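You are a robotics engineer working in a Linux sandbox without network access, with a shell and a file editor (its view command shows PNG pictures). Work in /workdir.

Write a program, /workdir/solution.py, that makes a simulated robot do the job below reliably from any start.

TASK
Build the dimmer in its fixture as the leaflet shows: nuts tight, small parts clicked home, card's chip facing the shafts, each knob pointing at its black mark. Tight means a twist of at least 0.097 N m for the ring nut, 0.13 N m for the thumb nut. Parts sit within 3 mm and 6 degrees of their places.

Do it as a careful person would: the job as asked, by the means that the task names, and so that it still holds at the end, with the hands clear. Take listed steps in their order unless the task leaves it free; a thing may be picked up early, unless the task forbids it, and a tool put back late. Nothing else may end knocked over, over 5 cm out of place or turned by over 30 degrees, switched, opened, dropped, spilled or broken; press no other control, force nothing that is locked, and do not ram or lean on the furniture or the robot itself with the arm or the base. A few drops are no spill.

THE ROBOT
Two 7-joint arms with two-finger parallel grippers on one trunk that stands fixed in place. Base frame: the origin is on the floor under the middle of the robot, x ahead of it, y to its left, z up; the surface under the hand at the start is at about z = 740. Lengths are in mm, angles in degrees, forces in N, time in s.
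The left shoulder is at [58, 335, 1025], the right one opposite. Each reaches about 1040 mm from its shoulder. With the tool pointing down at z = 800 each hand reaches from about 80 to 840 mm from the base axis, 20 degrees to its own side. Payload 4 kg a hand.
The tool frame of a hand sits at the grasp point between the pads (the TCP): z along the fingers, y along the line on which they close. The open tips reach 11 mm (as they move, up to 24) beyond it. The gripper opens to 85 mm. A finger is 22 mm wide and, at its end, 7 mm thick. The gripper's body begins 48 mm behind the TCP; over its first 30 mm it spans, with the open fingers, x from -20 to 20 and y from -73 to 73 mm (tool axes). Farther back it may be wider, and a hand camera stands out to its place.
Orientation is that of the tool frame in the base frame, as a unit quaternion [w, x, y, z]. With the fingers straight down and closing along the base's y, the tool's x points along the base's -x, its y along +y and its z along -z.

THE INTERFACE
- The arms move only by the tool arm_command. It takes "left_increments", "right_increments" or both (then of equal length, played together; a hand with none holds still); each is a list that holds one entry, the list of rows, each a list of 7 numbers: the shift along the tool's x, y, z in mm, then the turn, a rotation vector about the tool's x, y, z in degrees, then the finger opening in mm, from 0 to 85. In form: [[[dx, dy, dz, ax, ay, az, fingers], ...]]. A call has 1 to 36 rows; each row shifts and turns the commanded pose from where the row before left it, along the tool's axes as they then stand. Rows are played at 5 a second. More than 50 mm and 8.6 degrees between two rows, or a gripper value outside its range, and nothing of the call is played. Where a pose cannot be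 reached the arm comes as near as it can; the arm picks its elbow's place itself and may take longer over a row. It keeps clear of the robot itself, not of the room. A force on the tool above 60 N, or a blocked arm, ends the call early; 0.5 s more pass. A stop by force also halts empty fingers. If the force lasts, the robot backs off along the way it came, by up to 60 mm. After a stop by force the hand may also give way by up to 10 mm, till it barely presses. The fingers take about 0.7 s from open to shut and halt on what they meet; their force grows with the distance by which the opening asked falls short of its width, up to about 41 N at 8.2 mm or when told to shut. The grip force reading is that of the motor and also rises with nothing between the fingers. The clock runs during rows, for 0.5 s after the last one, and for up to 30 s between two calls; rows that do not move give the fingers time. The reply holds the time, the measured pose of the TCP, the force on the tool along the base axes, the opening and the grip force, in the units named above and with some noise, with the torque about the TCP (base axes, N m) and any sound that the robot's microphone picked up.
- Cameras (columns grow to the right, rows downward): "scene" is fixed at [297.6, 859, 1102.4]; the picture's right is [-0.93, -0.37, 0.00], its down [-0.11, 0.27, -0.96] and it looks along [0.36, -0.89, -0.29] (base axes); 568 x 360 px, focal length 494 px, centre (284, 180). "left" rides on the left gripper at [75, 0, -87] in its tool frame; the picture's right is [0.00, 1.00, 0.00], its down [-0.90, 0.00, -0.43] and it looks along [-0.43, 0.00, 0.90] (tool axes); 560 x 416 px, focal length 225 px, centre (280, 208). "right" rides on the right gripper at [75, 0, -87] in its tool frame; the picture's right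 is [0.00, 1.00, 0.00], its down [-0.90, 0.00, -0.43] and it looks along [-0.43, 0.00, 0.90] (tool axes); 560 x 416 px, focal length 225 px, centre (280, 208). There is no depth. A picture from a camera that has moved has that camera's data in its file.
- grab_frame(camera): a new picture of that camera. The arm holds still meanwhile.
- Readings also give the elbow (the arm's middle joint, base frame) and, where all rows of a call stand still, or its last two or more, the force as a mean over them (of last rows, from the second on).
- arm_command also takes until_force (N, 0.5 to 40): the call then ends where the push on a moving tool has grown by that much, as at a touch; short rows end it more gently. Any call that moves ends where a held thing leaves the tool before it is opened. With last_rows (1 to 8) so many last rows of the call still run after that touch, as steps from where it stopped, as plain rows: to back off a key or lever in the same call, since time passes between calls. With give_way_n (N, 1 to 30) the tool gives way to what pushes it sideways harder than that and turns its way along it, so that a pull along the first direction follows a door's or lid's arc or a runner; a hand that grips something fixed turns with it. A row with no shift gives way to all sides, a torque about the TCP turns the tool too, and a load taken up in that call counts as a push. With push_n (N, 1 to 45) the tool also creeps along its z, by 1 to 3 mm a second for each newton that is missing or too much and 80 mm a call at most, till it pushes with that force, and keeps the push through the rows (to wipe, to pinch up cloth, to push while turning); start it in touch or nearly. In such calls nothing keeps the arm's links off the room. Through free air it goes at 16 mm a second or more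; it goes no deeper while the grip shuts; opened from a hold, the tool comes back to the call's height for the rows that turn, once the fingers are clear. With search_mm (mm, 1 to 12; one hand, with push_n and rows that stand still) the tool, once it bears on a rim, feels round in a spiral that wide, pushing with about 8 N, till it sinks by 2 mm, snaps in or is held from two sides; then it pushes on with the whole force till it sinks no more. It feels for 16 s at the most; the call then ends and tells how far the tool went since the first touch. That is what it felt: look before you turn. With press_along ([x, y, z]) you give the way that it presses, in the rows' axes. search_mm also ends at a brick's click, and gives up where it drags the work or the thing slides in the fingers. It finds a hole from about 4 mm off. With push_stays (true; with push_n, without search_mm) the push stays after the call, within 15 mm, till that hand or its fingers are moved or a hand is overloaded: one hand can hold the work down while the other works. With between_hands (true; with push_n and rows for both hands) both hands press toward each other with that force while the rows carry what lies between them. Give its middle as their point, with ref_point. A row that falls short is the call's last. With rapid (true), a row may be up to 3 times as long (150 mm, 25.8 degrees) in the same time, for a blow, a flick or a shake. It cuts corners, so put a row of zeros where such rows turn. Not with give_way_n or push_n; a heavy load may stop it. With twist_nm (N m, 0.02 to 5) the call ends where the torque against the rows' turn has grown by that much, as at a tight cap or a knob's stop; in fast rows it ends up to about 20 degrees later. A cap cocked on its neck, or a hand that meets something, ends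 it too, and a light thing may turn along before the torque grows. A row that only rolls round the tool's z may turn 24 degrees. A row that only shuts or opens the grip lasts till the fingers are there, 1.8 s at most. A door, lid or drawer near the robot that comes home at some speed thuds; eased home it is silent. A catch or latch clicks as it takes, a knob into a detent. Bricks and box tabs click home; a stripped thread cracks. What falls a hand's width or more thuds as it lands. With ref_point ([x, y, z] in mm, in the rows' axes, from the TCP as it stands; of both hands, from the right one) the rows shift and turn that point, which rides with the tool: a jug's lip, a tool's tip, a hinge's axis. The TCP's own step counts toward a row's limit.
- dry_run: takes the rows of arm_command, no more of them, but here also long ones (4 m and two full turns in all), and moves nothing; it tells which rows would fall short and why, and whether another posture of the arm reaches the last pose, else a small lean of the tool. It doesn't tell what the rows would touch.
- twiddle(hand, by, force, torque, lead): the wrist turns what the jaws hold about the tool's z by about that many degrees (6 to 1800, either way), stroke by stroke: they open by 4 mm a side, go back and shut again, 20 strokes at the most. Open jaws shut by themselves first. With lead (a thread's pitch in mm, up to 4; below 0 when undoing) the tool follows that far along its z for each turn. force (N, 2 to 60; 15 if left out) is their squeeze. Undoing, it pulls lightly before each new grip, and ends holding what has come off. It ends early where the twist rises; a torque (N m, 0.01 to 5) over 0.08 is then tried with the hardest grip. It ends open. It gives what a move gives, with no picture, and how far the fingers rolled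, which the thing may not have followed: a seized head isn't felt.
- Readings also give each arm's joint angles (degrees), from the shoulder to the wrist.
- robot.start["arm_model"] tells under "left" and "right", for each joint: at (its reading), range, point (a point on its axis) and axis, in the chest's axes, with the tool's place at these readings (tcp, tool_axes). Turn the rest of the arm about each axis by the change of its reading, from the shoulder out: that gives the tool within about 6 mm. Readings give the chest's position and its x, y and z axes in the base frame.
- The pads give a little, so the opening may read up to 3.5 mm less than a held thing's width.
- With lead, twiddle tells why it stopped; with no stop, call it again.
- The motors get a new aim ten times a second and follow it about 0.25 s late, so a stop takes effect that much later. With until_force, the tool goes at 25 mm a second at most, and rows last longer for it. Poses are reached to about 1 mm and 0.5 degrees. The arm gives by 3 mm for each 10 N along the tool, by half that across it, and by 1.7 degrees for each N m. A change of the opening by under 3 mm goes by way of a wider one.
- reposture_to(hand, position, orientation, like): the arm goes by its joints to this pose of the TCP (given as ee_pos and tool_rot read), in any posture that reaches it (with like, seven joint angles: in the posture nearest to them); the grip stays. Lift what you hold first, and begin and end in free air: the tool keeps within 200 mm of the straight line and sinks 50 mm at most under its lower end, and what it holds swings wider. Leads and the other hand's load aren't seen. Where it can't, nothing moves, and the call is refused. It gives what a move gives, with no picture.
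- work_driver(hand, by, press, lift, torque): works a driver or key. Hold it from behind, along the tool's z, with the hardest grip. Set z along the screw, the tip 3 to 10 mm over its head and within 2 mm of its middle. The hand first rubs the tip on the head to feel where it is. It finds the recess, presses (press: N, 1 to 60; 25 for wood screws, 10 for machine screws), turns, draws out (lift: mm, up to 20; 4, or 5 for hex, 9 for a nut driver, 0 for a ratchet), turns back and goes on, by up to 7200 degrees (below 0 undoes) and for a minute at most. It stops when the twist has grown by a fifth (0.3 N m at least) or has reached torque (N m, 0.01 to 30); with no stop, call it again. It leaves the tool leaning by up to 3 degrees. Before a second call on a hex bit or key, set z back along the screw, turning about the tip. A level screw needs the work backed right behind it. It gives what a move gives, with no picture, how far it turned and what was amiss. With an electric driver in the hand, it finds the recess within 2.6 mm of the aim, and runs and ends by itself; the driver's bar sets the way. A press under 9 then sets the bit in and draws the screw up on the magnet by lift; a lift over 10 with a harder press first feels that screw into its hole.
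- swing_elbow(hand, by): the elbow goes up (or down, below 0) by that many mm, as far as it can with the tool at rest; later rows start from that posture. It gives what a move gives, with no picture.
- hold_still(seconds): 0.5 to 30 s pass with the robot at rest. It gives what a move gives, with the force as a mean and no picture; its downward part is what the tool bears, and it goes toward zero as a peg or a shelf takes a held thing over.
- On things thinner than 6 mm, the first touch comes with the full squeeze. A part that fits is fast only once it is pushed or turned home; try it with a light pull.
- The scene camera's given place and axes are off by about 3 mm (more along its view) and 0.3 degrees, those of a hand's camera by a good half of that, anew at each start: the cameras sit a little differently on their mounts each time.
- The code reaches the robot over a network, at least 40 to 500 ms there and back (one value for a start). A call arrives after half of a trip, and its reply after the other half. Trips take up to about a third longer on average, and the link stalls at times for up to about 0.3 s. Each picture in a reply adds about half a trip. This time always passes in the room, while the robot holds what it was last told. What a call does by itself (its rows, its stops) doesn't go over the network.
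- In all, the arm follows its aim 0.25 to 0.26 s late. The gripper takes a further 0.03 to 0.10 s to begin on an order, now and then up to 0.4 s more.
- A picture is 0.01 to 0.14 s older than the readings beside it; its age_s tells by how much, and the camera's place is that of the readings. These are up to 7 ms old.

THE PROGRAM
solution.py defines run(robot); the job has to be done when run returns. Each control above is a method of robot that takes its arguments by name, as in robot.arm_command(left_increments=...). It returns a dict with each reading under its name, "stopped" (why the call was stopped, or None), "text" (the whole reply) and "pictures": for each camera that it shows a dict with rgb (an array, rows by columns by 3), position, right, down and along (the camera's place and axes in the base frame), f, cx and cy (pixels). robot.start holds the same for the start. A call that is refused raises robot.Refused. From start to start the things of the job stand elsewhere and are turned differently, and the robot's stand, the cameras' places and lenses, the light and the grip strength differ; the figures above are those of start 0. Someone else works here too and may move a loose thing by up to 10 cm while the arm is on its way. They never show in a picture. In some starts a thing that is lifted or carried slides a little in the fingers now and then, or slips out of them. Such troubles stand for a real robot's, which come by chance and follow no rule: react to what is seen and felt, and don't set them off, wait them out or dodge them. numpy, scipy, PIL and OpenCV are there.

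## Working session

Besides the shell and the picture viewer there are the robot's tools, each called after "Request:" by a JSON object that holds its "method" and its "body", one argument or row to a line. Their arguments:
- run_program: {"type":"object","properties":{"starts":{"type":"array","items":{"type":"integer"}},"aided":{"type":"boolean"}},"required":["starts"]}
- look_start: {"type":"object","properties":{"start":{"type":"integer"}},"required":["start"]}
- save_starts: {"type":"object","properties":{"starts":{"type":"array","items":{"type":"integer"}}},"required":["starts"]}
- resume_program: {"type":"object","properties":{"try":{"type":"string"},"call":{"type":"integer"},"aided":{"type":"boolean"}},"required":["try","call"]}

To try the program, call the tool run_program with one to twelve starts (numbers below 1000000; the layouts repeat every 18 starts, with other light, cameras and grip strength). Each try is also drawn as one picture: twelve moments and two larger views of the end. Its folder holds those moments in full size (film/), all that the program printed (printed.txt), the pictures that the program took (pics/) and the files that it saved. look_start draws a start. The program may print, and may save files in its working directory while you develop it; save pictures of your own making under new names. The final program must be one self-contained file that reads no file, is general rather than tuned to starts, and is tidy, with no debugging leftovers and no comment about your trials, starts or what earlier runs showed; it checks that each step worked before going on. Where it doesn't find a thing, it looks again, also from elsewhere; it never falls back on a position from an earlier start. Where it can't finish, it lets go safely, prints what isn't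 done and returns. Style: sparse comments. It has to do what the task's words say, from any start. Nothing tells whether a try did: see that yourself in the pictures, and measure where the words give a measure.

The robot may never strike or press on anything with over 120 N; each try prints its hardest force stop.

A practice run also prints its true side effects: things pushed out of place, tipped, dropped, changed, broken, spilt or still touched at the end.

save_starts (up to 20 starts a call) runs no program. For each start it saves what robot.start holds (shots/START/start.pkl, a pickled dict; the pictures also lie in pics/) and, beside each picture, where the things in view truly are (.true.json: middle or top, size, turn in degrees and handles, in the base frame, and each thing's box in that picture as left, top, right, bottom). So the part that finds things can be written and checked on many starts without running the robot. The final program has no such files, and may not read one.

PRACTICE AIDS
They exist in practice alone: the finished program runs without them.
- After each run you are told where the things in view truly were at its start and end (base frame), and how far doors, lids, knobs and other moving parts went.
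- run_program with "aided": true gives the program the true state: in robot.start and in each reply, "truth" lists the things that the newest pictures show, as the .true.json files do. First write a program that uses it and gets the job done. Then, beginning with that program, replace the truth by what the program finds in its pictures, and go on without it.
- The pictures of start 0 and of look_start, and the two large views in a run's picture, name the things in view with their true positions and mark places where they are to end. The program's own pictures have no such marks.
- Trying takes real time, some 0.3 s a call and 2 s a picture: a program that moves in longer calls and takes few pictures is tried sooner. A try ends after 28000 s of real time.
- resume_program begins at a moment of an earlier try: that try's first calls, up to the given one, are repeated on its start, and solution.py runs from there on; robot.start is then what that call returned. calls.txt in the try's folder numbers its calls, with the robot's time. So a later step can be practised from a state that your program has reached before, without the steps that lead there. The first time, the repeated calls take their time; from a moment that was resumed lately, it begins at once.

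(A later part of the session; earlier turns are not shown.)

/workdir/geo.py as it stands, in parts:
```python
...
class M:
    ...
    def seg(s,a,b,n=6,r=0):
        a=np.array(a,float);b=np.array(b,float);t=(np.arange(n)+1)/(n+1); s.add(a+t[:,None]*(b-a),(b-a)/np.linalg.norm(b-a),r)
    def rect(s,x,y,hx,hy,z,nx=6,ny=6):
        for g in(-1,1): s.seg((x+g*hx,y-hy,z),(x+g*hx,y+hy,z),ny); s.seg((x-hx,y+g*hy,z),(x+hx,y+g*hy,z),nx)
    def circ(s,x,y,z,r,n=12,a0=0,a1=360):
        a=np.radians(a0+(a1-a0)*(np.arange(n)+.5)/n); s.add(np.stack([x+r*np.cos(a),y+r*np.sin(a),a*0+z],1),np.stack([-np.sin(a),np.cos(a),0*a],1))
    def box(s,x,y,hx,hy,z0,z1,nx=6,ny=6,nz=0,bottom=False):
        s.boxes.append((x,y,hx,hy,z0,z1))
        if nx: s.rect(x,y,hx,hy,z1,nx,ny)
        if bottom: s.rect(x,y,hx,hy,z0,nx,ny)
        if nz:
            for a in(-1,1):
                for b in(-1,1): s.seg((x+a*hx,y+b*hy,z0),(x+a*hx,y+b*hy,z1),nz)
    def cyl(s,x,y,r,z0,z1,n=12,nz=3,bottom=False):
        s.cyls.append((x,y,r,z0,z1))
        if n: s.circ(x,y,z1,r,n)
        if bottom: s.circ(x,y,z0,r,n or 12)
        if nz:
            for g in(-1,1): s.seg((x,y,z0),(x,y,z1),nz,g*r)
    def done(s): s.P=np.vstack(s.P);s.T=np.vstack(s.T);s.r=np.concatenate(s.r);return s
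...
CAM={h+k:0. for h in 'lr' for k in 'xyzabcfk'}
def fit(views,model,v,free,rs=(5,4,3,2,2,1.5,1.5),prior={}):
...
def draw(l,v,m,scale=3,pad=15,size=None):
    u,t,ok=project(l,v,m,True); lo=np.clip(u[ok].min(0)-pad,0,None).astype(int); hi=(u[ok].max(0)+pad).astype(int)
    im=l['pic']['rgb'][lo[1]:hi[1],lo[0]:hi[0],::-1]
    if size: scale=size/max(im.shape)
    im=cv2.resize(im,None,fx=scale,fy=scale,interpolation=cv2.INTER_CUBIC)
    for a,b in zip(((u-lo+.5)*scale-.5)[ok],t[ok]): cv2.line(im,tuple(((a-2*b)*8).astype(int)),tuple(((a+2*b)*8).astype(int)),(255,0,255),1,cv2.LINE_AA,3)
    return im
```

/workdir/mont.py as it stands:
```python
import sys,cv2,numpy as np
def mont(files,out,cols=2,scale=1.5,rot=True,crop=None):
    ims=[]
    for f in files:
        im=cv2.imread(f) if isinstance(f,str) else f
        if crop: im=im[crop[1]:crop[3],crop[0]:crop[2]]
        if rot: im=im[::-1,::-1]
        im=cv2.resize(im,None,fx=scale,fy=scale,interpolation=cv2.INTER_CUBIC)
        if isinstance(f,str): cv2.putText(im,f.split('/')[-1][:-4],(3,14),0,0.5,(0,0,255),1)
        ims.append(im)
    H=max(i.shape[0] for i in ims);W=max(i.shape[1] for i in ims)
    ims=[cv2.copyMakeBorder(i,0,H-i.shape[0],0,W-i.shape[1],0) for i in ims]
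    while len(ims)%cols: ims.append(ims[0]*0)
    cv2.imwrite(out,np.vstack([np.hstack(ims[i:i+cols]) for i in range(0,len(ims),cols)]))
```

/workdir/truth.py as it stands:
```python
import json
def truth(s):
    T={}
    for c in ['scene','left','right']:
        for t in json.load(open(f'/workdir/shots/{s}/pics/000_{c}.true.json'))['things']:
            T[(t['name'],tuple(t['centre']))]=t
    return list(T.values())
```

View /workdir/v/a.png

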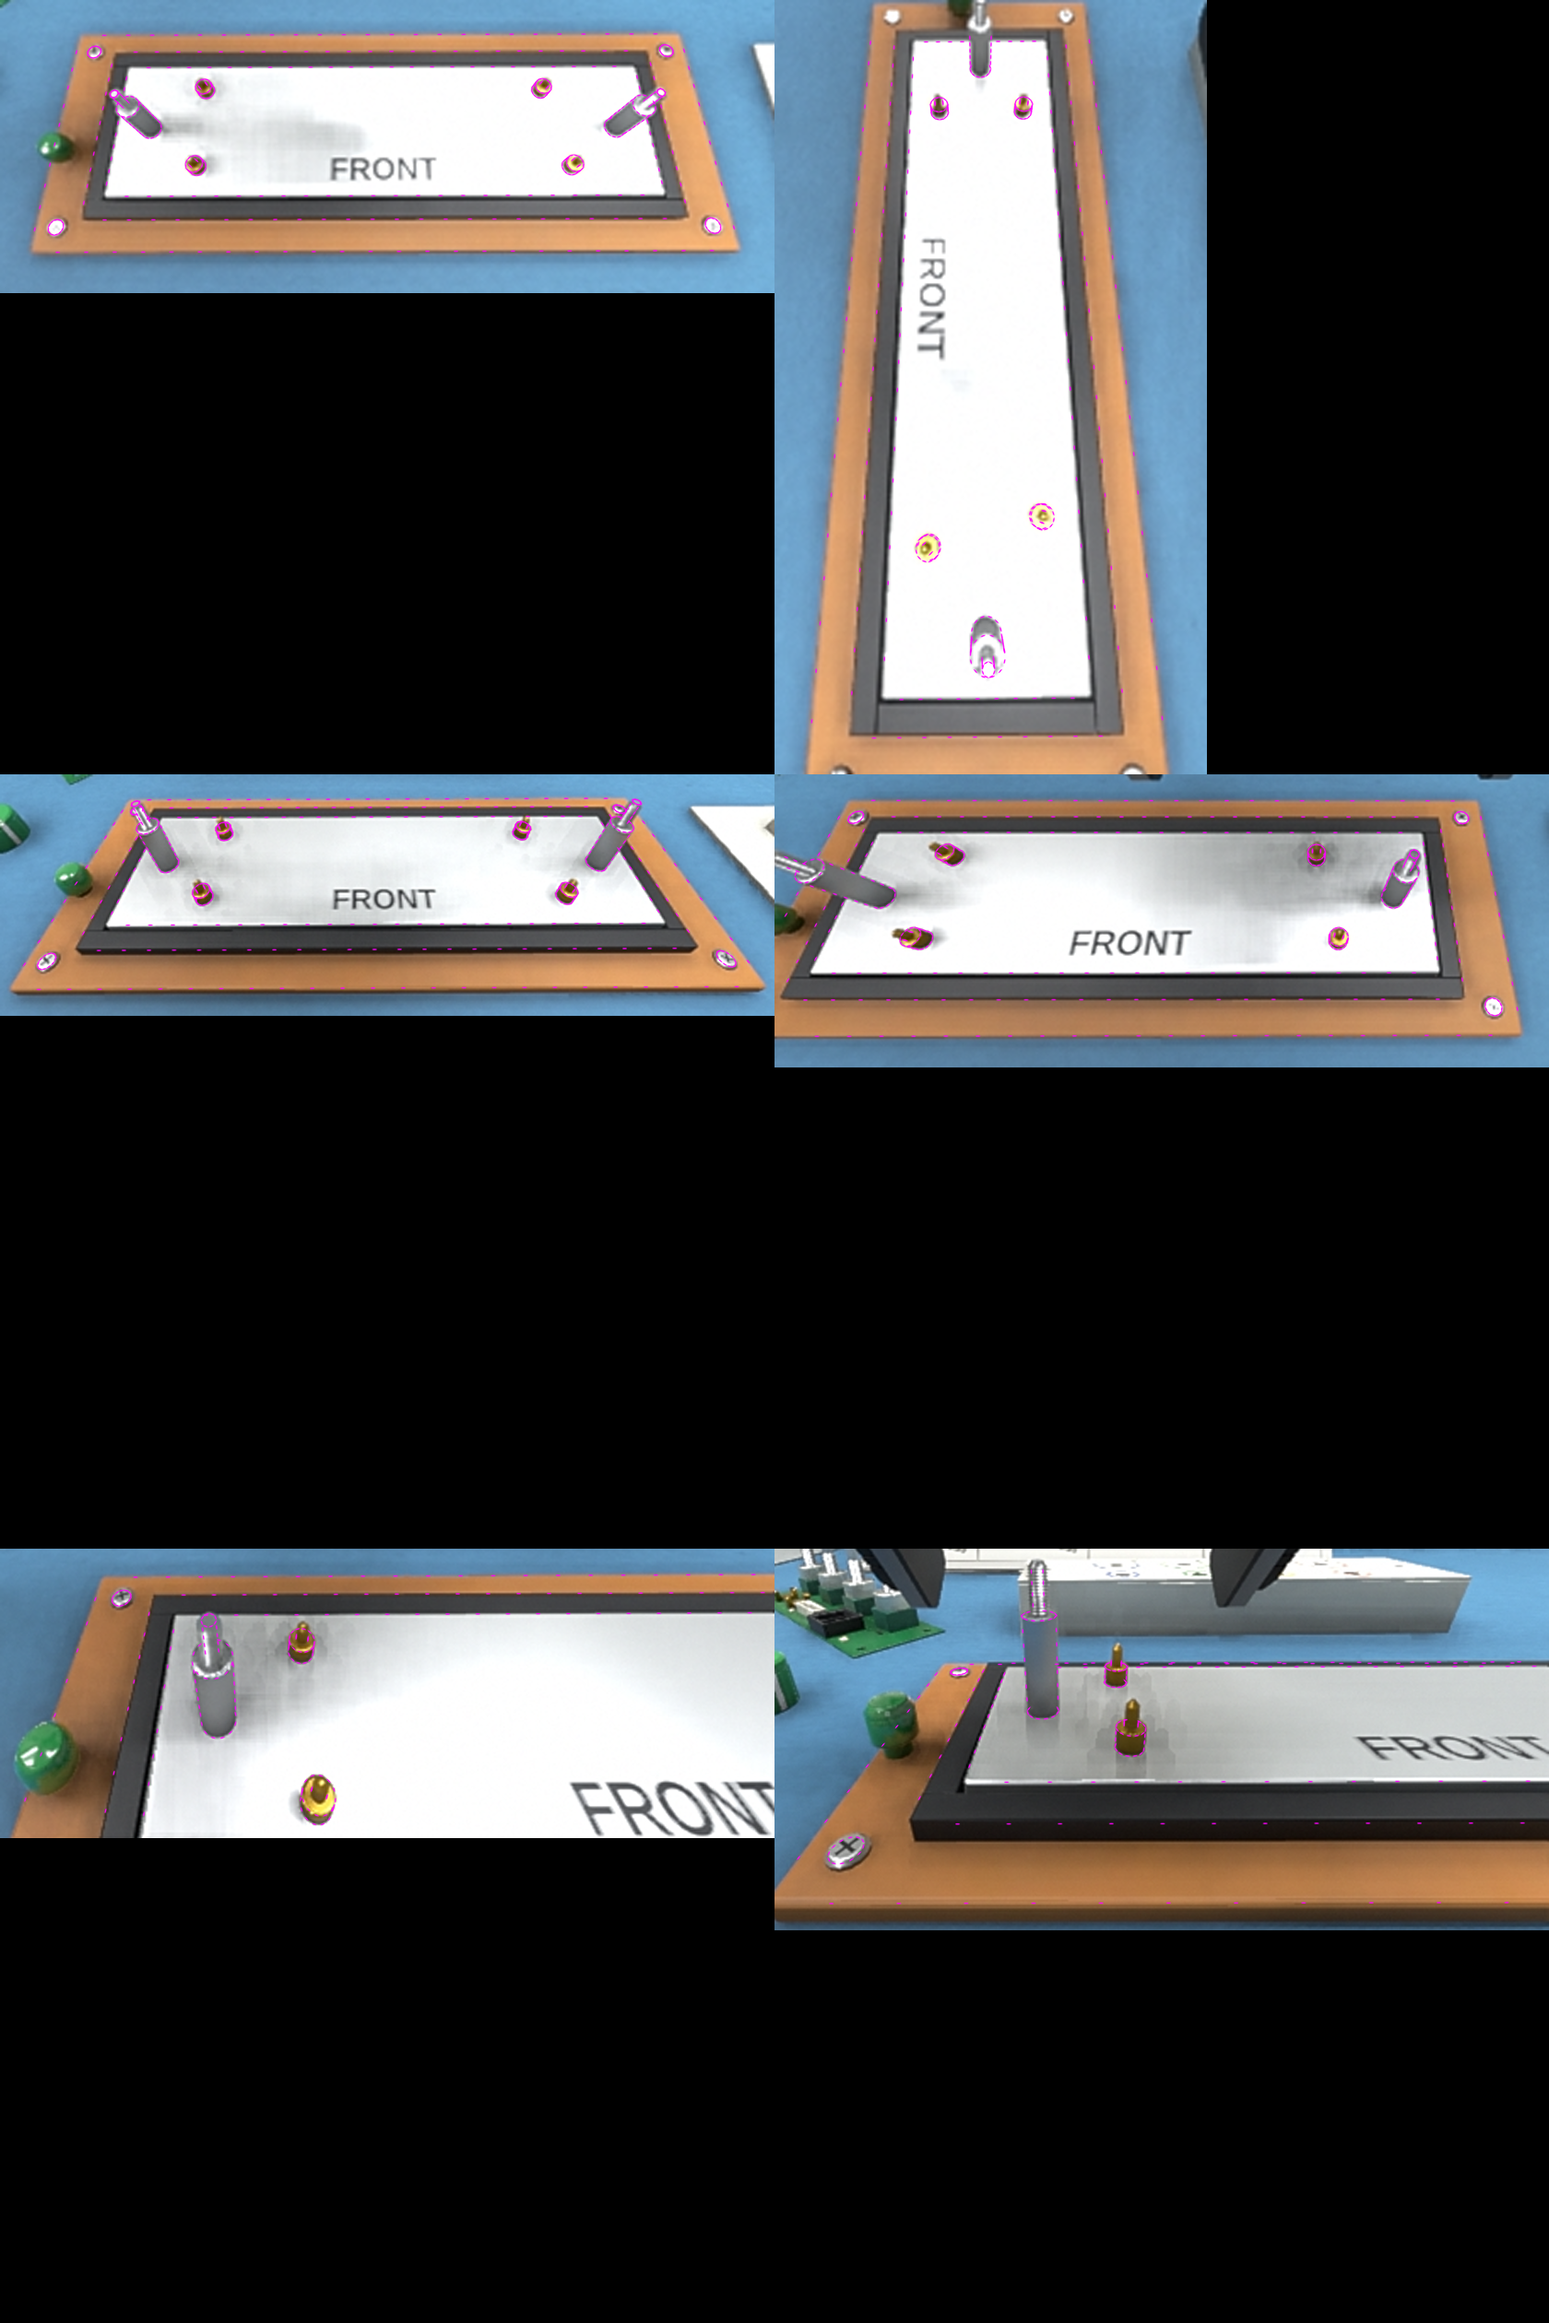

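```bash
cd /workdir; cat > g2.py <<'E'
from geo import *
import io,contextlib
L=pickle.load(open('runs/003_start0/log.pkl','rb'))
exec(open('g1.py').read().split("v=dict")[0].split("V=[")[1].split('\n',1)[1])
v1=pickle.load(open('g1.pkl','rb')); c={k:v1[k] for k in CAM}
for i,l in enumerate(L):
    if l['tag']=='fix':
        with contextlib.redirect_stdout(io.StringIO()): v=fit([l],fix,v1,['x','y','z','yaw'],rs=(2,1.5))
        print(i,l['h'],[round(float(v[k]-v1[k]),2) for k in ['x','y','z','yaw']],end='; ')
print()
T=lambda *t:[l for l in L if l['tag'] in t]
def board(v):
    m=M(); m.box(0,0,v['hx'],v['hy'],0,v['t'],6,20)
    for x,y in((17,78),(-17,78),(17,-70),(-17,-78)): m.circ(x+v['hdx'],y+v['hdy'],v['t'],v['hr'],8)
    for y in(60,20,-20,-60):
        y=y*v['ps']; x=v['px']
        m.box(x,y,v['ax'],v['ax'],v['t'],v['az'],3,3,2); m.cyl(x,y,v['cr'],v['az'],v['cz'],14,2); m.cyl(x,y,v['br'],v['cz'],v['bz'],8,3); m.cyl(x,y,v['sr'],v['bz'],v['sz'],8,4)
    m.box(v['kx'],v['ky'],v['khx'],v['khy'],v['t'],v['kz'],5,5,2); m.rect(v['kx'],v['ky'],v['kix'],v['kiy'],v['kz'],4,4)
    m.box(v['ex'],v['ey'],v['ehx'],v['ehy'],v['t'],v['ez'],2,8,1); m.rect(v['ex'],v['ey'],v['eix'],v['eiy'],v['ez'],1,6)
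    for g in(-1,1): m.box(v['fx'],v['fy']+g*v['fd'],v['fhx'],v['fhy'],v['t'],v['fz'],3,2,1)
    return m.done()
v=dict(c,x=781,y=231,z=740,yaw=139,hx=24,hy=85,t=1.6,hdx=0,hdy=0,hr=2,ps=1,px=-10,ax=8.5,az=12,cr=8.5,cz=20,br=3.8,bz=33,sr=3,sz=49,kx=14,ky=40,khx=9.5,khy=12,kz=9,kix=8,kiy=10,
 ex=14,ey=0,ehx=3.6,ehy=15,ez=7,eix=1.2,eiy=12.5,fx=14,fy=-40,fd=12,fhx=6.5,fhy=3,fz=9)
V=T('board')
v=fit(V,board,v,['x','y','yaw','sz','cz','az'],rs=(5,4,3))
v=fit(V,board,v,[k for k in v if k not in CAM and k!='z'],rs=(3,3,2,2,1.5,1.5))
m=board(v); ims=[draw(V[i],v,m,size=840) for i in (2,6)]
def cover(v):
    m=M(); m.box(0,0,v['hx'],v['hy'],0,v['t'],6,20,3,True)
    for y in(60,20,-20,-60):
        y=y*v['ps']
        m.circ(v['px'],y,v['t'],v['pr']); m.circ(v['lx_'],y,v['t'],v['lr'])
        for r in('r1','r2'): m.circ(v['px'],y,v['t'],v[r],14,-125,125)
        for r in('r3','r4'): m.circ(v['lx_'],y,v['t'],v[r],12)
    for g in(-1,1): m.circ(0,g*v['sy'],v['t'],v['sr'],8)
    return m.done()
v=dict(c,x=766,y=-4,z=740,yaw=181,hx=29,hy=113,t=30,ps=1,px=-10,pr=4.2,lx_=18,lr=4,r1=12,r2=14,r3=6.7,r4=8.8,sy=100,sr=3)
V=T('cover')+[L[i] for i in(0,5,6)]
v=fit(V,cover,v,['x','y','yaw'],rs=(4,3)); v=fit(V,cover,v,[k for k in v if k not in CAM and k!='z'],rs=(3,2,2,1.5))
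def rnd(v):
    m=M(); m.cyl(0,0,v['r'],v['z0'],v['z1'],24,5,True)
    if 'hr' in v: m.circ(0,0,v['z1'],v['hr'])
    if 'sr' in v: m.cyl(0,0,v['sr'],0,v['z0'],0,3,True)
    return m.done()
ims2=[]
for n,V,d in [('knob',T('knob'),dict(x=610,y=200,r=10.2,z0=0,z1=18)),('ring',T('nut','knob')[:1]+T('nut'),dict(x=525,y=273,r=7.5,z0=0,z1=9,hr=4.2)),
   ('thumb',T('nut'),dict(x=503,y=228,r=9,z0=4,z1=12,hr=2.6,sr=4.5)),('lens',T('lens')+[L[1],L[2],L[6]],dict(x=535,y=22,r=6,z0=6,z1=15,sr=3.3))]:
    print(n); v=fit(V,rnd,dict(c,z=740,yaw=0,**d),['x','y'],rs=(6,4,3)); v=fit(V,rnd,v,list(d),rs=(3,2,2,1.5)); ims2.append(draw(V[0 if n=='lens' else -1],v,rnd(v),pad=8,size=280))
def relay(v):
    m=M(); m.box(0,0,v['hx'],v['hy'],v['z0'],v['z1'],5,5,4,True); return m.done()
d=dict(x=829,y=-111,yaw=-3,hx=7.5,hy=9.5,z0=3,z1=18); V=T('relay')+[L[13]];v=fit(V,relay,dict(c,z=740,**d),list(d),rs=(3,2,2,1.5)); ims2.append(draw(V[1],v,relay(v),pad=8,size=280))
def tray(v):
    m=M(); m.box(0,0,v['hx'],v['hy'],0,v['t'],8,16)
    m.box(v['cx'],v['cy'],v['chx'],v['chy'],v['t'],v['cz'],2,6,1); m.box(v['dx'],v['cy'],v['dhx'],v['dhy'],v['cz'],v['dz'],1,6,3)
    for g in (-1,1): m.seg((v['fx'],v['fy']-15,v['fz']),(v['fx'],v['fy']+15,v['fz']),10,g*v['fr'])
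    for k in (-1.5,-.5,.5,1.5): m.cyl(v['ux'],k*v['up'],v['ur'],v['t'],v['uz'],12,0); m.circ(v['ux'],k*v['up'],v['uz'],v['ui'])
    return m.done()
d=dict(x=638,y=-280,yaw=0,hx=41,hy=78,t=4,cx=26,cy=45,chx=3.6,chy=15,cz=10,dx=27,dhx=.8,dhy=12,dz=23,fx=26,fy=-45,fz=15,fr=3,ux=-24,up=40,ur=7,uz=10,ui=4)
V=T('card','fuse','tray');v=fit(V,tray,dict(c,z=740,**d),['x','y','hx','hy','ux','up'],rs=(10,8,6,4));v=fit(V,tray,v,list(d),rs=(4,3,2,2,1.5)); ims+=[draw(V[i],v,tray(v),size=840)[:420] for i in (0,5)]
mont([i[:420] for i in ims],'v/a.png',scale=1); mont(ims2,'v/b.png',cols=5,scale=1)
E
python3 g2.py
```

```text
0 left [0.01, -0.14, -0.18, 0.02]; 1 left [-0.01, 0.06, 0.08, -0.01]; 2 left [-0.16, 0.2, 0.11, -0.02]; 3 left [-0.14, -0.04, 0.09, 0.03]; 4 left [0.1, -0.12, 0.1, 0.03]; 5 left [-0.12, -0.04, -0.12, 0.03]; 6 left [0.07, -0.16, -0.05, 0.03]; 7 left [-0.06, -0.14, -0.14, 0.02]; 8 left [0.14, 0.01, 0.05, -0.01]; 9 left [-0.15, -0.09, -0.0, 0.0]; 10 left [-0.23, 0.05, 0.4, -0.1]; 11 left [-0.13, -0.13, 0.18, 0.06]; 28 right [0.29, 0.16, 0.27, -0.05]; 29 right [0.03, 0.29, 0.35, 0.03]; 30 right [-0.07, 0.76, 0.13, 0.02]; 31 right [0.7, 0.96, 0.35, -0.04]; 32 right [0.18, 0.1, -0.31, -0.02]; 
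n 2767 med 0.595 x=780.01 y=231.00 yaw=139.42 sz=48.66 cz=21.82 az=13.16
n 2738 med 0.286 x=779.98 y=231.00 yaw=139.38 hx=24.21 hy=85.12 t=1.40 hdx=-0.07 hdy=-0.01 hr=1.51 ps=1.00 px=-9.92 ax=8.29 az=13.07 cr=8.25 cz=21.84 br=3.82 bz=35.53 sr=2.83 sz=48.67 kx=13.26 ky=40.08 khx=8.80 khy=11.25 kz=8.33 kix=8.78 kiy=11.21 ex=13.03 ey=0.04 ehx=3.79 ehy=14.92 ez=8.44 eix=1.53 eiy=12.78 fx=13.19 fy=-39.25 fd=12.27 fhx=5.12 fhy=2.96 fz=8.89
n 1548 med 0.447 x=766.44 y=-3.62 yaw=180.95
n 1543 med 0.193 x=766.02 y=-3.58 yaw=180.94 hx=28.98 hy=113.05 t=30.55 ps=1.00 px=-10.07 pr=4.18 lx_=17.89 lr=3.86 r1=11.75 r2=13.78 r3=6.57 r4=8.94 sy=100.04 sr=2.93
knob
n 96 med 0.53 x=609.67 y=200.49
n 96 med 0.284 x=609.11 y=200.29 r=9.95 z0=0.64 z1=17.71
ring
n 180 med 0.485 x=524.46 y=274.01
n 180 med 0.135 x=524.22 y=273.75 r=7.26 z0=0.75 z1=9.45 hr=4.09
thumb
n 122 med 0.413 x=503.24 y=230.04
n 124 med 0.157 x=502.77 y=230.21 r=8.68 z0=4.57 z1=12.36 hr=2.72 sr=5.04
lens
n 259 med 0.934 x=534.49 y=22.22
n 260 med 0.466 x=534.35 y=22.48 r=5.23 z0=5.85 z1=15.76 sr=2.87
n 106 med 0.155 x=829.04 y=-111.04 yaw=-2.08(±0.4) hx=7.30 hy=9.27 z0=3.44(±0.2) z1=17.67
n 900 med 1.029 x=639.41 y=-280.11 hx=44.50 hy=75.43 ux=-24.73 up=43.24
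n 878 med 0.303 x=639.97 y=-280.29 yaw=0.05 hx=44.88 hy=75.83 t=3.71 cx=24.93 cy=44.84 chx=3.75 chy=15.55 cz=10.95 dx=25.37 dhx=0.00 dhy=12.02 dz=22.75 fx=24.51 fy=-45.00(±1.3) fz=15.25 fr=2.66 ux=-24.95 up=45.03 ur=7.24 uz=9.54 ui=4.14
```

View /workdir/v/a.png

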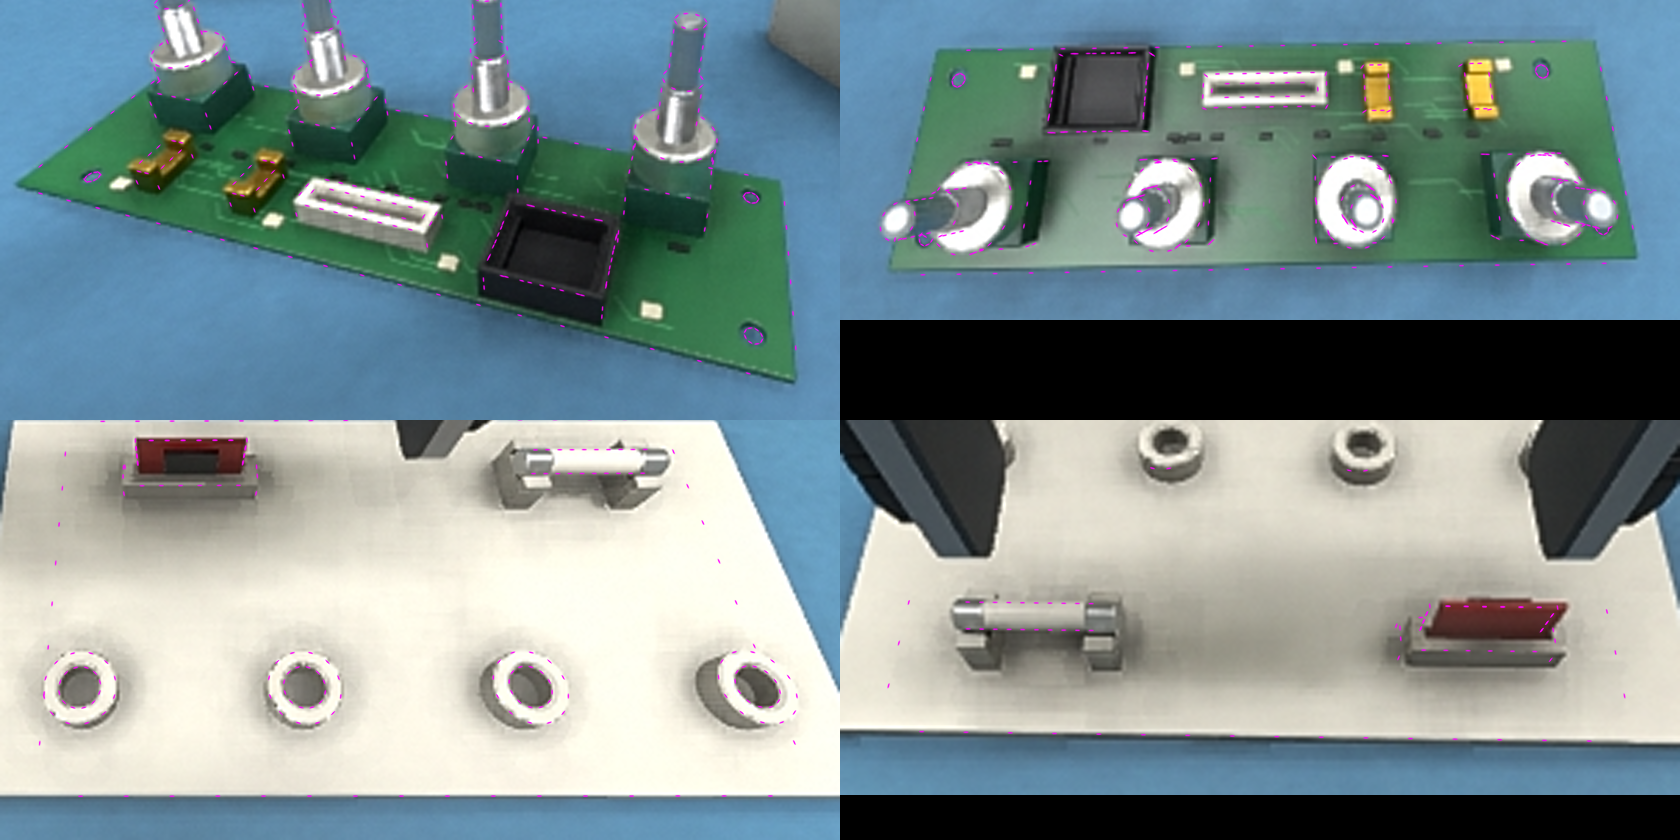

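View /workdir/v/b.png

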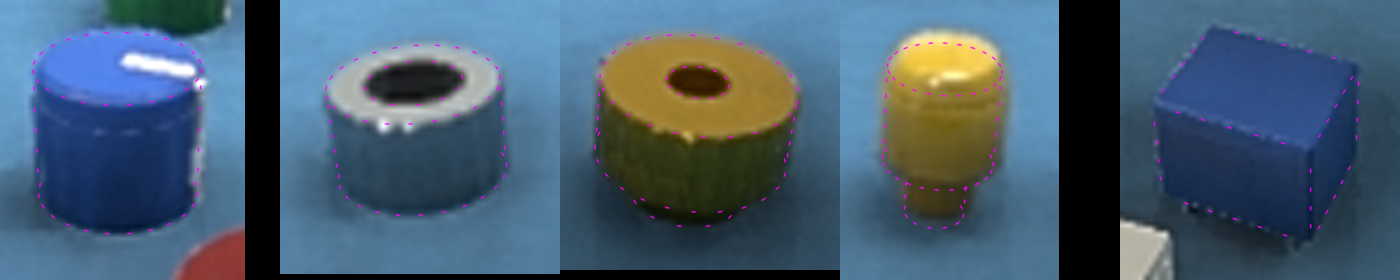

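```bash
cd /workdir; mkdir -p src
cat > src/a_core.py <<'E'
"""Builds the four-channel dimmer in its fixture. Lengths in mm, angles in degrees, forces in N."""
import itertools

import cv2
import numpy as np
from scipy.spatial.transform import Rotation

X, Y, Z = np.eye(3)
FLIP = np.diag([-1.0, 1.0, -1.0])


class Trouble(Exception):
    """A step did not work."""


# ---------------------------------------------------------------- geometry

def rot(v):
    return cv2.Rodrigues(np.radians(np.asarray(v, float)))[0]


def rotvec(R):
    return Rotation.from_matrix(R[:3, :3]).as_rotvec(degrees=True)


def pose(p=(0, 0, 0), R=np.eye(3)):
    T = np.eye(4)
    T[:3, :3], T[:3, 3] = R, p
    return T


def flat(x, y, z, yaw=0.0):
    return pose((x, y, z), rot(Z * yaw))


def inv(T):
    return pose(-T[:3, :3].T @ T[:3, 3], T[:3, :3].T)


def apply(T, P):
    return np.asarray(P, float) @ T[:3, :3].T + T[:3, 3]


def shifted(T, d):
    return pose(T[:3, 3] + d, T[:3, :3])


def unit(v):
    return v / (np.linalg.norm(v, axis=-1, keepdims=True) + 1e-9)


def wrap(a):
    return (a + 180) % 360 - 180


def heading(v):
    return np.degrees(np.arctan2(v[1], v[0]))


def between(a, b):
    return np.degrees(np.arccos(np.clip(unit(a) @ unit(b), -1, 1)))


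def swing(a, b):
    """The shortest rotation vector that takes direction a to b."""
    return unit(np.cross(a, b)) * between(a, b)


def downward(p, yaw=0.0, lean=0.0, toward=0.0):
    """A tool pose with the fingers down, their tips leaning in the direction toward."""
    return pose(p, rot(rot(Z * toward) @ -Y * lean) @ rot(Z * yaw) @ FLIP)


def tip_depth(opening):
    """How far the finger tips reach beyond the TCP."""
    return np.sqrt(57.1 ** 2 - (opening / 2 - 4.9) ** 2) - 32.4


# ---------------------------------------------------------------- arms

UPPER_ARM, FOREARM, HAND = 420.8, 314.4, 309.5
REACH = 729.0


class Arm:
    def __init__(self, robot, name):
        self.robot, self.name = robot, name
        self.side = 1 if name == "left" else -1
        chest = np.array(robot.start["chest position"], float)
        joints = np.array(robot.start["arm_model"][name]["point"], float)
        self.shoulder = chest + [joints[0, 0], joints[0, 1], joints[1, 2]]
        self.fingers = 85.0
        self.read(robot.start)

    def read(self, reply):
        w, x, y, z = reply[self.name + "_tool_rot"]
        self.now = pose(reply[self.name + "_ee_pos"], Rotation.from_quat([x, y, z, w]).as_matrix())
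        self.width = reply[self.name + "_width"]
        self.force = np.array(reply[self.name + "_force"], float)
        self.reply = reply
        return reply

    @property
    def at(self):
        return self.now[:3, 3]

    def bearing(self, p):
        return heading(p - self.shoulder)

    def stretch(self, T):
        return np.linalg.norm(T[:3, 3] - HAND * T[:3, 2] - self.shoulder)

    def wrist_angles(self, T):
        """Bend of the wrist and roll of the hand (0 in mid range), with the elbow up and a little out."""
        span = T[:3, 3] - HAND * T[:3, 2] - self.shoulder
        d, along = np.linalg.norm(span), unit(span)
        a = min((UPPER_ARM ** 2 - FOREARM ** 2 + d * d) / (2 * d), UPPER_ARM)
        up = rot(along * -12 * self.side) @ unit(Z - along * along[2])
        forearm = span - a * along - np.sqrt(UPPER_ARM ** 2 - a * a) * up
        seen = T[:3, :3].T @ forearm
        return between(forearm, T[:3, 2]), heading(seen)

    def reaches(self, T, limit=REACH):
        if not 330 < self.stretch(T) <= limit:
            return False
        bend, roll = self.wrist_angles(T)
        return 18 < bend < 110 and abs(roll) < 163

    def eased(self, T, limit=REACH - 4):
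        """T, leaned just enough to be within reach."""
        axis = rot(Z * self.bearing(T[:3, 3])) @ -Y
        for lean in range(60):
            out = pose(T[:3, 3], rot(axis * lean) @ T[:3, :3])
            if self.stretch(out) <= limit:
                break
        return out

    def split(self, T):
        """T's orientation as a lean and a yaw, the yaw counted along the roll joint's range."""
        lean = swing(-Z, T[:3, 2])
        yaw = heading((rot(-lean) @ T[:3, :3] @ FLIP)[:, 0])
        middle = self.bearing(T[:3, 3]) + 180 * self.side - self.wrist_angles(T)[1]
        return lean, middle + wrap(yaw - middle)

    def rows(self, targets, fingers=None, speed=45.0, rest=0):
        """Rows along straight lines through the targets, from where the tool stands."""
        self.fingers = self.fingers if fingers is None else float(np.clip(fingers, 0, 85))
        rows, last = [], self.now
        for T in targets:
            (lean0, yaw0), (lean1, yaw1) = self.split(last), self.split(T)
            if np.linalg.norm(rotvec(inv(last) @ T)) < 12:
                yaw1 = yaw0 + wrap(yaw1 - yaw0)
            turn = np.hypot(np.linalg.norm(lean1 - lean0), yaw1 - yaw0)
            start = last[:3, 3]
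            n = int(np.ceil(max(np.linalg.norm(T[:3, 3] - start) / speed, turn / 7.5, 0.1)))
            for s in np.arange(1, n + 1) / n:
                R = rot(lean0 + s * (lean1 - lean0)) @ rot(Z * (yaw0 + s * (yaw1 - yaw0))) @ FLIP
                here = pose(start + s * (T[:3, 3] - start), R)
                step = inv(last) @ here
                rows.append([*map(float, step[:3, 3]), *map(float, rotvec(step)), self.fingers])
                last = here
        return rows + [self.still()] * rest

    def still(self):
        return [0.0] * 6 + [self.fingers]

    def play(self, rows, **options):
        for i in range(0, len(rows), 36):
            self.read(self.robot.arm_command(**{self.name + "_increments": [rows[i:i + 36]]}, **options))
            if self.reply["stopped"]:
                break
        return self.reply

    def go(self, *targets, fingers=None, speed=45.0, rest=0, **options):
        return self.play(self.rows(targets, fingers, speed, rest), **options)

    def error(self, T):
        return np.linalg.norm(T[:3, 3] - self.at), np.linalg.norm(rotvec(inv(self.now) @ T))


def together(moves, rest=0):
    """Plays the rows of both arms at once; moves maps each arm to its rows."""
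    n = max(map(len, moves.values())) + rest
    robot = next(iter(moves)).robot
    for i in range(0, n, 36):
        reply = robot.arm_command(**{arm.name + "_increments": [(rows + [arm.still()] * n)[i:min(i + 36, n)]]
                                     for arm, rows in moves.items()})
        for arm in moves:
            arm.read(reply)
        if reply["stopped"]:
            break
    return reply

E
cat > src/z_collect.py <<'E'
import pickle
def run(robot):
    L,R=Arm(robot,'left'),Arm(robot,'right'); log=[]
    P=[]
    for h in ('left','right'):
        p=robot.start['pictures'][h]; hsv=cv2.cvtColor(p['rgb'],cv2.COLOR_RGB2HSV)
    T={t['name']:t for t in robot.start['truth']}
    c=T['red driver card']['centre']; fx,fy=c[0]-24,c[1]+225
    def pic(a,tag):
        r=robot.grab_frame(camera=a.name)
        log.append(dict(h=a.name,tag=tag,pic=r['pictures'][a.name],now=a.now,w=a.width,truth=r.get('truth')))
    def rep(a,T):
        print(a.name,np.round(a.error(T),1),np.round(a.wrist_angles(T)),a.reply[a.name+'_joint angles'][3:],a.reply['t'],a.reply['stopped'])
    def both(f,tag):
        G={a:a.eased(f(a)) for a in (L,R)}
        together({a:a.rows([G[a]]) for a in G},rest=2)
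        for a in G: rep(a,G[a]); pic(a,tag)
    both(lambda a:downward((fx-50,fy+215*a.side,900),a.side*10),'near')
    both(lambda a:downward((fx+50,fy+215*a.side,890),a.side*179,25),'far')
    for a,b in ((L,R),(R,L)):
        s=a.side
        for i,G in enumerate([downward((fx-30,fy+50*s,860),s*179,12),downward((fx-10,fy+40*s,850),-s*-90,0),downward((fx+10,fy+50*s,835),0,35),downward((fx+20,fy+50*s,850),0,0)]):
            G=a.eased(G)
            if i==0: together({a:a.rows([G]),b:b.rows([downward((fx-120,fy+400*b.side,900),b.side*(179 if a is L else 20))])},rest=2)
            else: a.go(G,rest=2)
            rep(a,G); pic(a,'cal')
    pickle.dump(log,open('log.pkl','wb'))
E
cat src/a_core.py src/z_collect.py > solution.py
```

```text
(no output)
```

Request:
{"method": "run_program", "body": {
  "starts": [3,13,9,2],
  "aided": true
}}

```text
start 3: the program ran to its end; ended at 49 s after 24 calls; force stops 0; side effects: none; picture: runs/004_start3/film.png
truly, at the start (base frame, mm): dimmer board middle [879.0, 247.0, 764.0], turned -35.0 degrees; dimmer cover middle [898.0, -93.0, 755.0], turned -73.0 degrees; blue relay middle [647.0, -53.0, 749.0], turned 161.0 degrees; red driver card middle [764.0, -235.0, 753.0], turned -90.0 degrees; ceramic fuse middle [764.0, -325.0, 755.0], turned -90.0 degrees; ring nut middle [726.0, 282.0, 744.0], turned 6.0 degrees; red knob middle [671.0, 180.0, 749.0], turned 99.0 degrees; red lamp lens middle [598.0, -399.0, 749.0], turned 0.0 degrees; ring nut middle [710.0, 344.0, 744.0], turned -112.0 degrees; yellow knob middle [784.0, 346.0, 749.0], turned -24.0 degrees; yellow lamp lens middle [578.0, -343.0, 749.0], turned -117.0 degrees; ring nut middle [682.0, 231.0, 744.0], turned -88.0 degrees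; green knob middle [666.0, 4.0, 749.0], turned 134.0 degrees; green lamp lens middle [634.0, 76.0, 749.0], turned 168.0 degrees; ring nut middle [584.0, 109.0, 744.0], turned -89.0 degrees; blue knob middle [643.0, 268.0, 749.0], turned -96.0 degrees
truly, at the end (base frame, mm): dimmer board middle [879.0, 247.0, 764.0], turned -35.0 degrees; dimmer cover middle [898.0, -93.0, 755.0], turned -73.0 degrees; red driver card middle [764.0, -235.0, 753.0], turned -90.0 degrees; ceramic fuse middle [764.0, -325.0, 755.0], turned -90.0 degrees; ring nut middle [726.0, 282.0, 744.0], turned 6.0 degrees; red knob middle [671.0, 180.0, 749.0], turned 99.0 degrees; red lamp lens middle [598.0, -399.0, 749.0], turned 0.0 degrees; ring nut middle [710.0, 344.0, 744.0], turned -112.0 degrees; yellow knob middle [784.0, 346.0, 749.0], turned -24.0 degrees; yellow lamp lens middle [578.0, -343.0, 749.0], turned -117.0 degrees; ring nut middle [682.0, 231.0, 744.0], turned -88.0 degrees; green knob middle [666.0, 4.0, 749.0], turned 134.0 degrees; ring nut middle [584.0, 109.0, 744.0], turned -89.0 degrees; blue knob middle [643.0, 268.0, 749.0], turned -96.0 degrees; thumb nut middle [628.0, 227.0, 746.0], turned 112.0 degrees; thumb nut middle [606.0, 164.0, 746.0], turned 50.0 degrees
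left [2.6 0.2] [  78. -153.] [49.6, 25.3, 79.5, 146.5] 2.2 None
right [2.8 0.3] [ 77. 155.] [49.5, 51.1, 87.5, 137.5] 2.2 None
left [ 75. 144.] [44. 25.] [51.7, 91.7, 100.9, 175.2] 5.5 None
right [ 75.1 145.1] [ 44. -23.] [52.2, 85.5, 97.7, 175.6] 5.5 None
left [2.6 0.2] [64. 34.] [48.4, 98.9, 94.9, -53.3] 12.5 None
left [1.5 0.3] [ 86. -64.] [17.6, 92.6, 96.1, 54.8] 16.0 None
left [0.9 0.4] [  33. -109.] [75.3, -64.2, 37.1, -169.2] 29.1 None
left [ 7.4 10.4] [  79. -155.] [51.9, -84.4, 78.9, -175.3] 30.9 None
right [3.6 0.3] [ 62. -33.] [51.5, 76.9, 83.2, -52.9] 33.8 None
right [2.2 0.3] [86. 65.] [19.9, 76.5, 93.8, 55.5] 37.3 None
right [0.6 0.4] [ 31. 109.] [77.1, -47.5, 28.0, -175.2] 47.2 None
right [6.6 9.5] [ 83. 157.] [49.1, -84.2, 82.3, -175.7] 49.1 None

start 13: the program ran to its end; ended at 52 s after 25 calls; force stops 0; side effects: none; picture: runs/004_start13/film.png
truly, at the start (base frame, mm): dimmer board middle [825.0, 303.0, 764.0], turned 75.0 degrees; dimmer cover middle [647.0, 79.0, 755.0], turned 99.0 degrees; blue relay middle [454.0, -257.0, 749.0], turned 120.0 degrees; red driver card middle [564.0, -185.0, 753.0], turned -90.0 degrees; ceramic fuse middle [564.0, -275.0, 755.0], turned -90.0 degrees; ring nut middle [616.0, 349.0, 744.0], turned -126.0 degrees; red knob middle [639.0, 276.0, 749.0], turned -175.0 degrees; red lamp lens middle [515.0, -253.0, 753.0], turned 116.0 degrees; ring nut middle [563.0, 286.0, 744.0], turned 127.0 degrees; yellow knob middle [679.0, 330.0, 749.0], turned 166.0 degrees; yellow lamp lens middle [419.0, -350.0, 749.0], turned -62.0 degrees; ring nut middle [462.0, 203.0, 744.0], turned 70.0 degrees; green knob middle [621.0, 223.0, 749.0], turned 91.0 degrees; green lamp lens middle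 [449.0, -78.0, 749.0], turned -12.0 degrees; ring nut middle [404.0, 72.0, 744.0], turned 65.0 degrees; blue knob middle [435.0, 311.0, 749.0], turned 10.0 degrees
truly, at the end (base frame, mm): dimmer board middle [825.0, 303.0, 764.0], turned 75.0 degrees; dimmer cover middle [647.0, 79.0, 755.0], turned 99.0 degrees; blue relay middle [454.0, -257.0, 749.0], turned 120.0 degrees; red driver card middle [564.0, -185.0, 753.0], turned -90.0 degrees; ring nut middle [616.0, 349.0, 744.0], turned -126.0 degrees; red knob middle [639.0, 276.0, 749.0], turned -175.0 degrees; ring nut middle [563.0, 286.0, 744.0], turned 127.0 degrees; yellow knob middle [679.0, 330.0, 749.0], turned 166.0 degrees; ring nut middle [462.0, 203.0, 744.0], turned 70.0 degrees; green knob middle [621.0, 223.0, 749.0], turned 91.0 degrees; green lamp lens middle [449.0, -78.0, 749.0], turned -12.0 degrees; ring nut middle [404.0, 72.0, 744.0], turned 65.0 degrees; blue knob middle [435.0, 311.0, 749.0], turned 10.0 degrees; blue lamp lens middle [673.0, -325.0, 749.0], turned 10.0 degrees; thumb nut middle [424.0, 393.0, 746.0], turned -180.0 degrees; thumb nut middle [413.0, 177.0, 746.0], turned -121.0 degrees
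left [2.  0.3] [  54. -147.] [100.8, 12.1, 53.3, 149.2] 1.9 None
right [3.3 0.3] [ 55. 138.] [96.8, 20.6, 56.3, 131.7] 1.9 None
left [ 57.9 110.9] [24. 48.] [103.5, 92.6, 117.4, 175.2] 6.7 None
right [ 54.1 105.1] [ 29. -59.] [99.2, 89.3, 106.9, 175.4] 6.7 None
left [1.4 0.2] [40. 55.] [99.3, 77.5, 79.7, -87.7] 15.8 None
left [0.7 0.2] [ 56. -51.] [83.0, 75.6, 92.6, 13.0] 19.4 None
left [1.2 0.5] [ 32. -57.] [116.9, -42.3, 1.1, -176.5] 29.6 None
left [0.8 0.4] [  58. -144.] [80.9, -42.0, 67.5, -175.0] 32.0 None
right [2.2 0.5] [ 46. -60.] [89.1, 66.0, 69.2, -84.8] 35.1 None
right [2.3 0.3] [61. 46.] [73.1, 67.0, 85.1, 15.2] 39.1 None
right [1.3 0.4] [36. 65.] [107.2, -55.9, 17.1, -176.5] 48.8 None
right [0.8 0.5] [ 63. 139.] [71.1, -63.9, 86.0, -175.4] 51.3 None

start 9: the program ran to its end; ended at 50 s after 24 calls; force stops 0; side effects: none; picture: runs/004_start9/film.png
truly, at the start (base frame, mm): dimmer board middle [784.0, 286.0, 764.0], turned 37.0 degrees; dimmer cover middle [756.0, 56.0, 755.0], turned -72.0 degrees; blue relay middle [427.0, -27.0, 749.0], turned 80.0 degrees; red driver card middle [614.0, -235.0, 753.0], turned -90.0 degrees; ceramic fuse middle [614.0, -325.0, 755.0], turned -90.0 degrees; ring nut middle [482.0, 321.0, 744.0], turned 43.0 degrees; red knob middle [622.0, 185.0, 749.0], turned 19.0 degrees; red lamp lens middle [575.0, -322.0, 753.0], turned 65.0 degrees; ring nut middle [538.0, 208.0, 744.0], turned -118.0 degrees; yellow knob middle [664.0, 329.0, 749.0], turned -83.0 degrees; yellow lamp lens middle [673.0, -159.0, 749.0], turned 107.0 degrees; ring nut middle [556.0, 302.0, 744.0], turned -167.0 degrees; green knob middle [560.0, 162.0, 749.0], turned -154.0 degrees; green lamp lens middle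 [460.0, 6.0, 749.0], turned -56.0 degrees; ring nut middle [512.0, 145.0, 744.0], turned -34.0 degrees; blue knob middle [498.0, 252.0, 749.0], turned -107.0 degrees
truly, at the end (base frame, mm): dimmer board middle [784.0, 286.0, 764.0], turned 37.0 degrees; dimmer cover middle [756.0, 56.0, 755.0], turned -72.0 degrees; red driver card middle [614.0, -235.0, 753.0], turned -90.0 degrees; red knob middle [622.0, 185.0, 749.0], turned 19.0 degrees; ring nut middle [538.0, 208.0, 744.0], turned -118.0 degrees; yellow knob middle [664.0, 329.0, 749.0], turned -83.0 degrees; yellow lamp lens middle [673.0, -159.0, 749.0], turned 107.0 degrees; green knob middle [560.0, 162.0, 749.0], turned -154.0 degrees; ring nut middle [512.0, 145.0, 744.0], turned -34.0 degrees; blue knob middle [498.0, 252.0, 749.0], turned -107.0 degrees; blue lamp lens middle [734.0, -147.0, 749.0], turned 66.0 degrees; thumb nut middle [583.0, 242.0, 746.0], turned 154.0 degrees; dimmer chassis middle [590.0, -10.0, 770.0], turned -90.0 degrees; blue lid middle [605.0, 535.0, 757.0], turned -90.0 degrees; leaflet middle [952.0, -11.0, 873.0], turned -90.0 degrees
left [1.4 0.2] [  59. -144.] [88.6, 20.4, 60.0, 138.6] 2.0 None
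right [1.3 0.4] [ 58. 146.] [88.6, 34.0, 64.9, 130.0] 2.0 None
left [ 60.5 116.1] [30. 47.] [91.0, 89.1, 104.1, 175.1] 5.7 None
right [ 61.3 116.8] [ 29. -44.] [92.0, 92.6, 109.6, 175.6] 5.7 None
left [1.5 0.2] [47. 51.] [84.5, 85.2, 89.4, -82.0] 13.5 None
left [0.7 0.5] [ 64. -52.] [65.6, 82.3, 98.4, 20.4] 17.0 None
left [0.9 0.3] [ 33. -72.] [103.7, -75.0, 26.7, -156.1] 29.3 None
left [1.4 0.5] [  68. -145.] [63.0, -63.3, 87.3, -175.5] 31.5 None
right [1.7 0.6] [ 46. -50.] [86.9, 70.2, 72.9, -77.6] 34.4 None
right [1.  0.3] [63. 53.] [68.4, 70.0, 88.5, 23.3] 37.9 None
right [1.5 0.1] [31. 70.] [105.7, -44.8, 9.8, -176.5] 47.4 None
right [0.7 0. ] [ 66. 146.] [65.1, -55.4, 81.9, -175.1] 49.8 None

start 2: the program ran to its end; ended at 48 s after 24 calls; force stops 0; side effects: none; picture: runs/004_start2/film.png
truly, at the start (base frame, mm): dimmer board middle [721.0, 240.0, 764.0], turned -69.0 degrees; dimmer cover middle [770.0, -68.0, 755.0], turned -72.0 degrees; blue relay middle [469.0, 78.0, 749.0], turned 60.0 degrees; red driver card middle [664.0, -285.0, 753.0], turned -90.0 degrees; ceramic fuse middle [664.0, -375.0, 755.0], turned -90.0 degrees; ring nut middle [556.0, 279.0, 744.0], turned -37.0 degrees; red knob middle [521.0, 168.0, 749.0], turned 63.0 degrees; red lamp lens middle [879.0, -299.0, 749.0], turned 102.0 degrees; ring nut middle [584.0, 119.0, 744.0], turned -164.0 degrees; yellow knob middle [614.0, 311.0, 749.0], turned 148.0 degrees; yellow lamp lens middle [775.0, -315.0, 749.0], turned -156.0 degrees; ring nut middle [550.0, 113.0, 744.0], turned -87.0 degrees; green knob middle [726.0, 87.0, 749.0], turned 167.0 degrees; green lamp lens middle [520.0, -142.0, 749.0], turned -105.0 degrees; ring nut middle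 [507.0, 103.0, 744.0], turned -82.0 degrees; blue knob middle [575.0, 199.0, 749.0], turned -164.0 degrees
truly, at the end (base frame, mm): dimmer board middle [721.0, 240.0, 764.0], turned -69.0 degrees; dimmer cover middle [770.0, -68.0, 755.0], turned -72.0 degrees; blue relay middle [469.0, 78.0, 749.0], turned 60.0 degrees; red driver card middle [664.0, -285.0, 753.0], turned -90.0 degrees; ring nut middle [556.0, 279.0, 744.0], turned -37.0 degrees; red knob middle [521.0, 168.0, 749.0], turned 63.0 degrees; red lamp lens middle [879.0, -299.0, 749.0], turned 102.0 degrees; ring nut middle [584.0, 119.0, 744.0], turned -164.0 degrees; yellow knob middle [614.0, 311.0, 749.0], turned 148.0 degrees; yellow lamp lens middle [775.0, -315.0, 749.0], turned -156.0 degrees; ring nut middle [550.0, 113.0, 744.0], turned -87.0 degrees; green knob middle [726.0, 87.0, 749.0], turned 167.0 degrees; green lamp lens middle [520.0, -142.0, 749.0], turned -105.0 degrees; ring nut middle [507.0, 103.0, 744.0], turned -82.0 degrees; blue knob middle [575.0, 199.0, 749.0], turned -164.0 degrees; blue lamp lens middle [718.0, -251.0, 749.0], turned -1.0 degrees
left [2.  0.2] [  66. -143.] [73.6, 20.6, 67.2, 137.3] 2.1 None
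right [4.1 0.3] [ 63. 154.] [79.2, 38.3, 70.5, 136.1] 2.1 None
left [ 66.3 125.5] [37. 44.] [76.5, 70.6, 83.3, 175.6] 5.5 None
right [ 68.4 130.2] [ 31. -29.] [82.3, 85.5, 99.2, 175.6] 5.5 None
left [1.2 0.2] [55. 48.] [67.9, 46.4, 63.1, -60.8] 13.5 None
left [0.8 0.3] [ 76. -53.] [42.7, 52.4, 85.7, 38.5] 17.2 None
left [1.6 0.3] [ 35. -87.] [88.6, -60.3, 30.1, -175.0] 26.6 None
left [ 7.7 16. ] [  82. -146.] [66.4, -87.0, 86.1, -175.3] 28.8 None
right [3.6 0.4] [ 47. -40.] [82.6, 73.6, 75.3, -69.4] 31.9 None
right [4.4 0.2] [67. 60.] [60.6, 73.1, 92.1, 33.5] 35.8 None
right [1.  0.4] [27. 79.] [102.5, -35.4, 7.5, -176.4] 45.5 None
right [0.9 0.4] [ 71. 153.] [57.1, -50.3, 81.6, -175.2] 48.2 None
```

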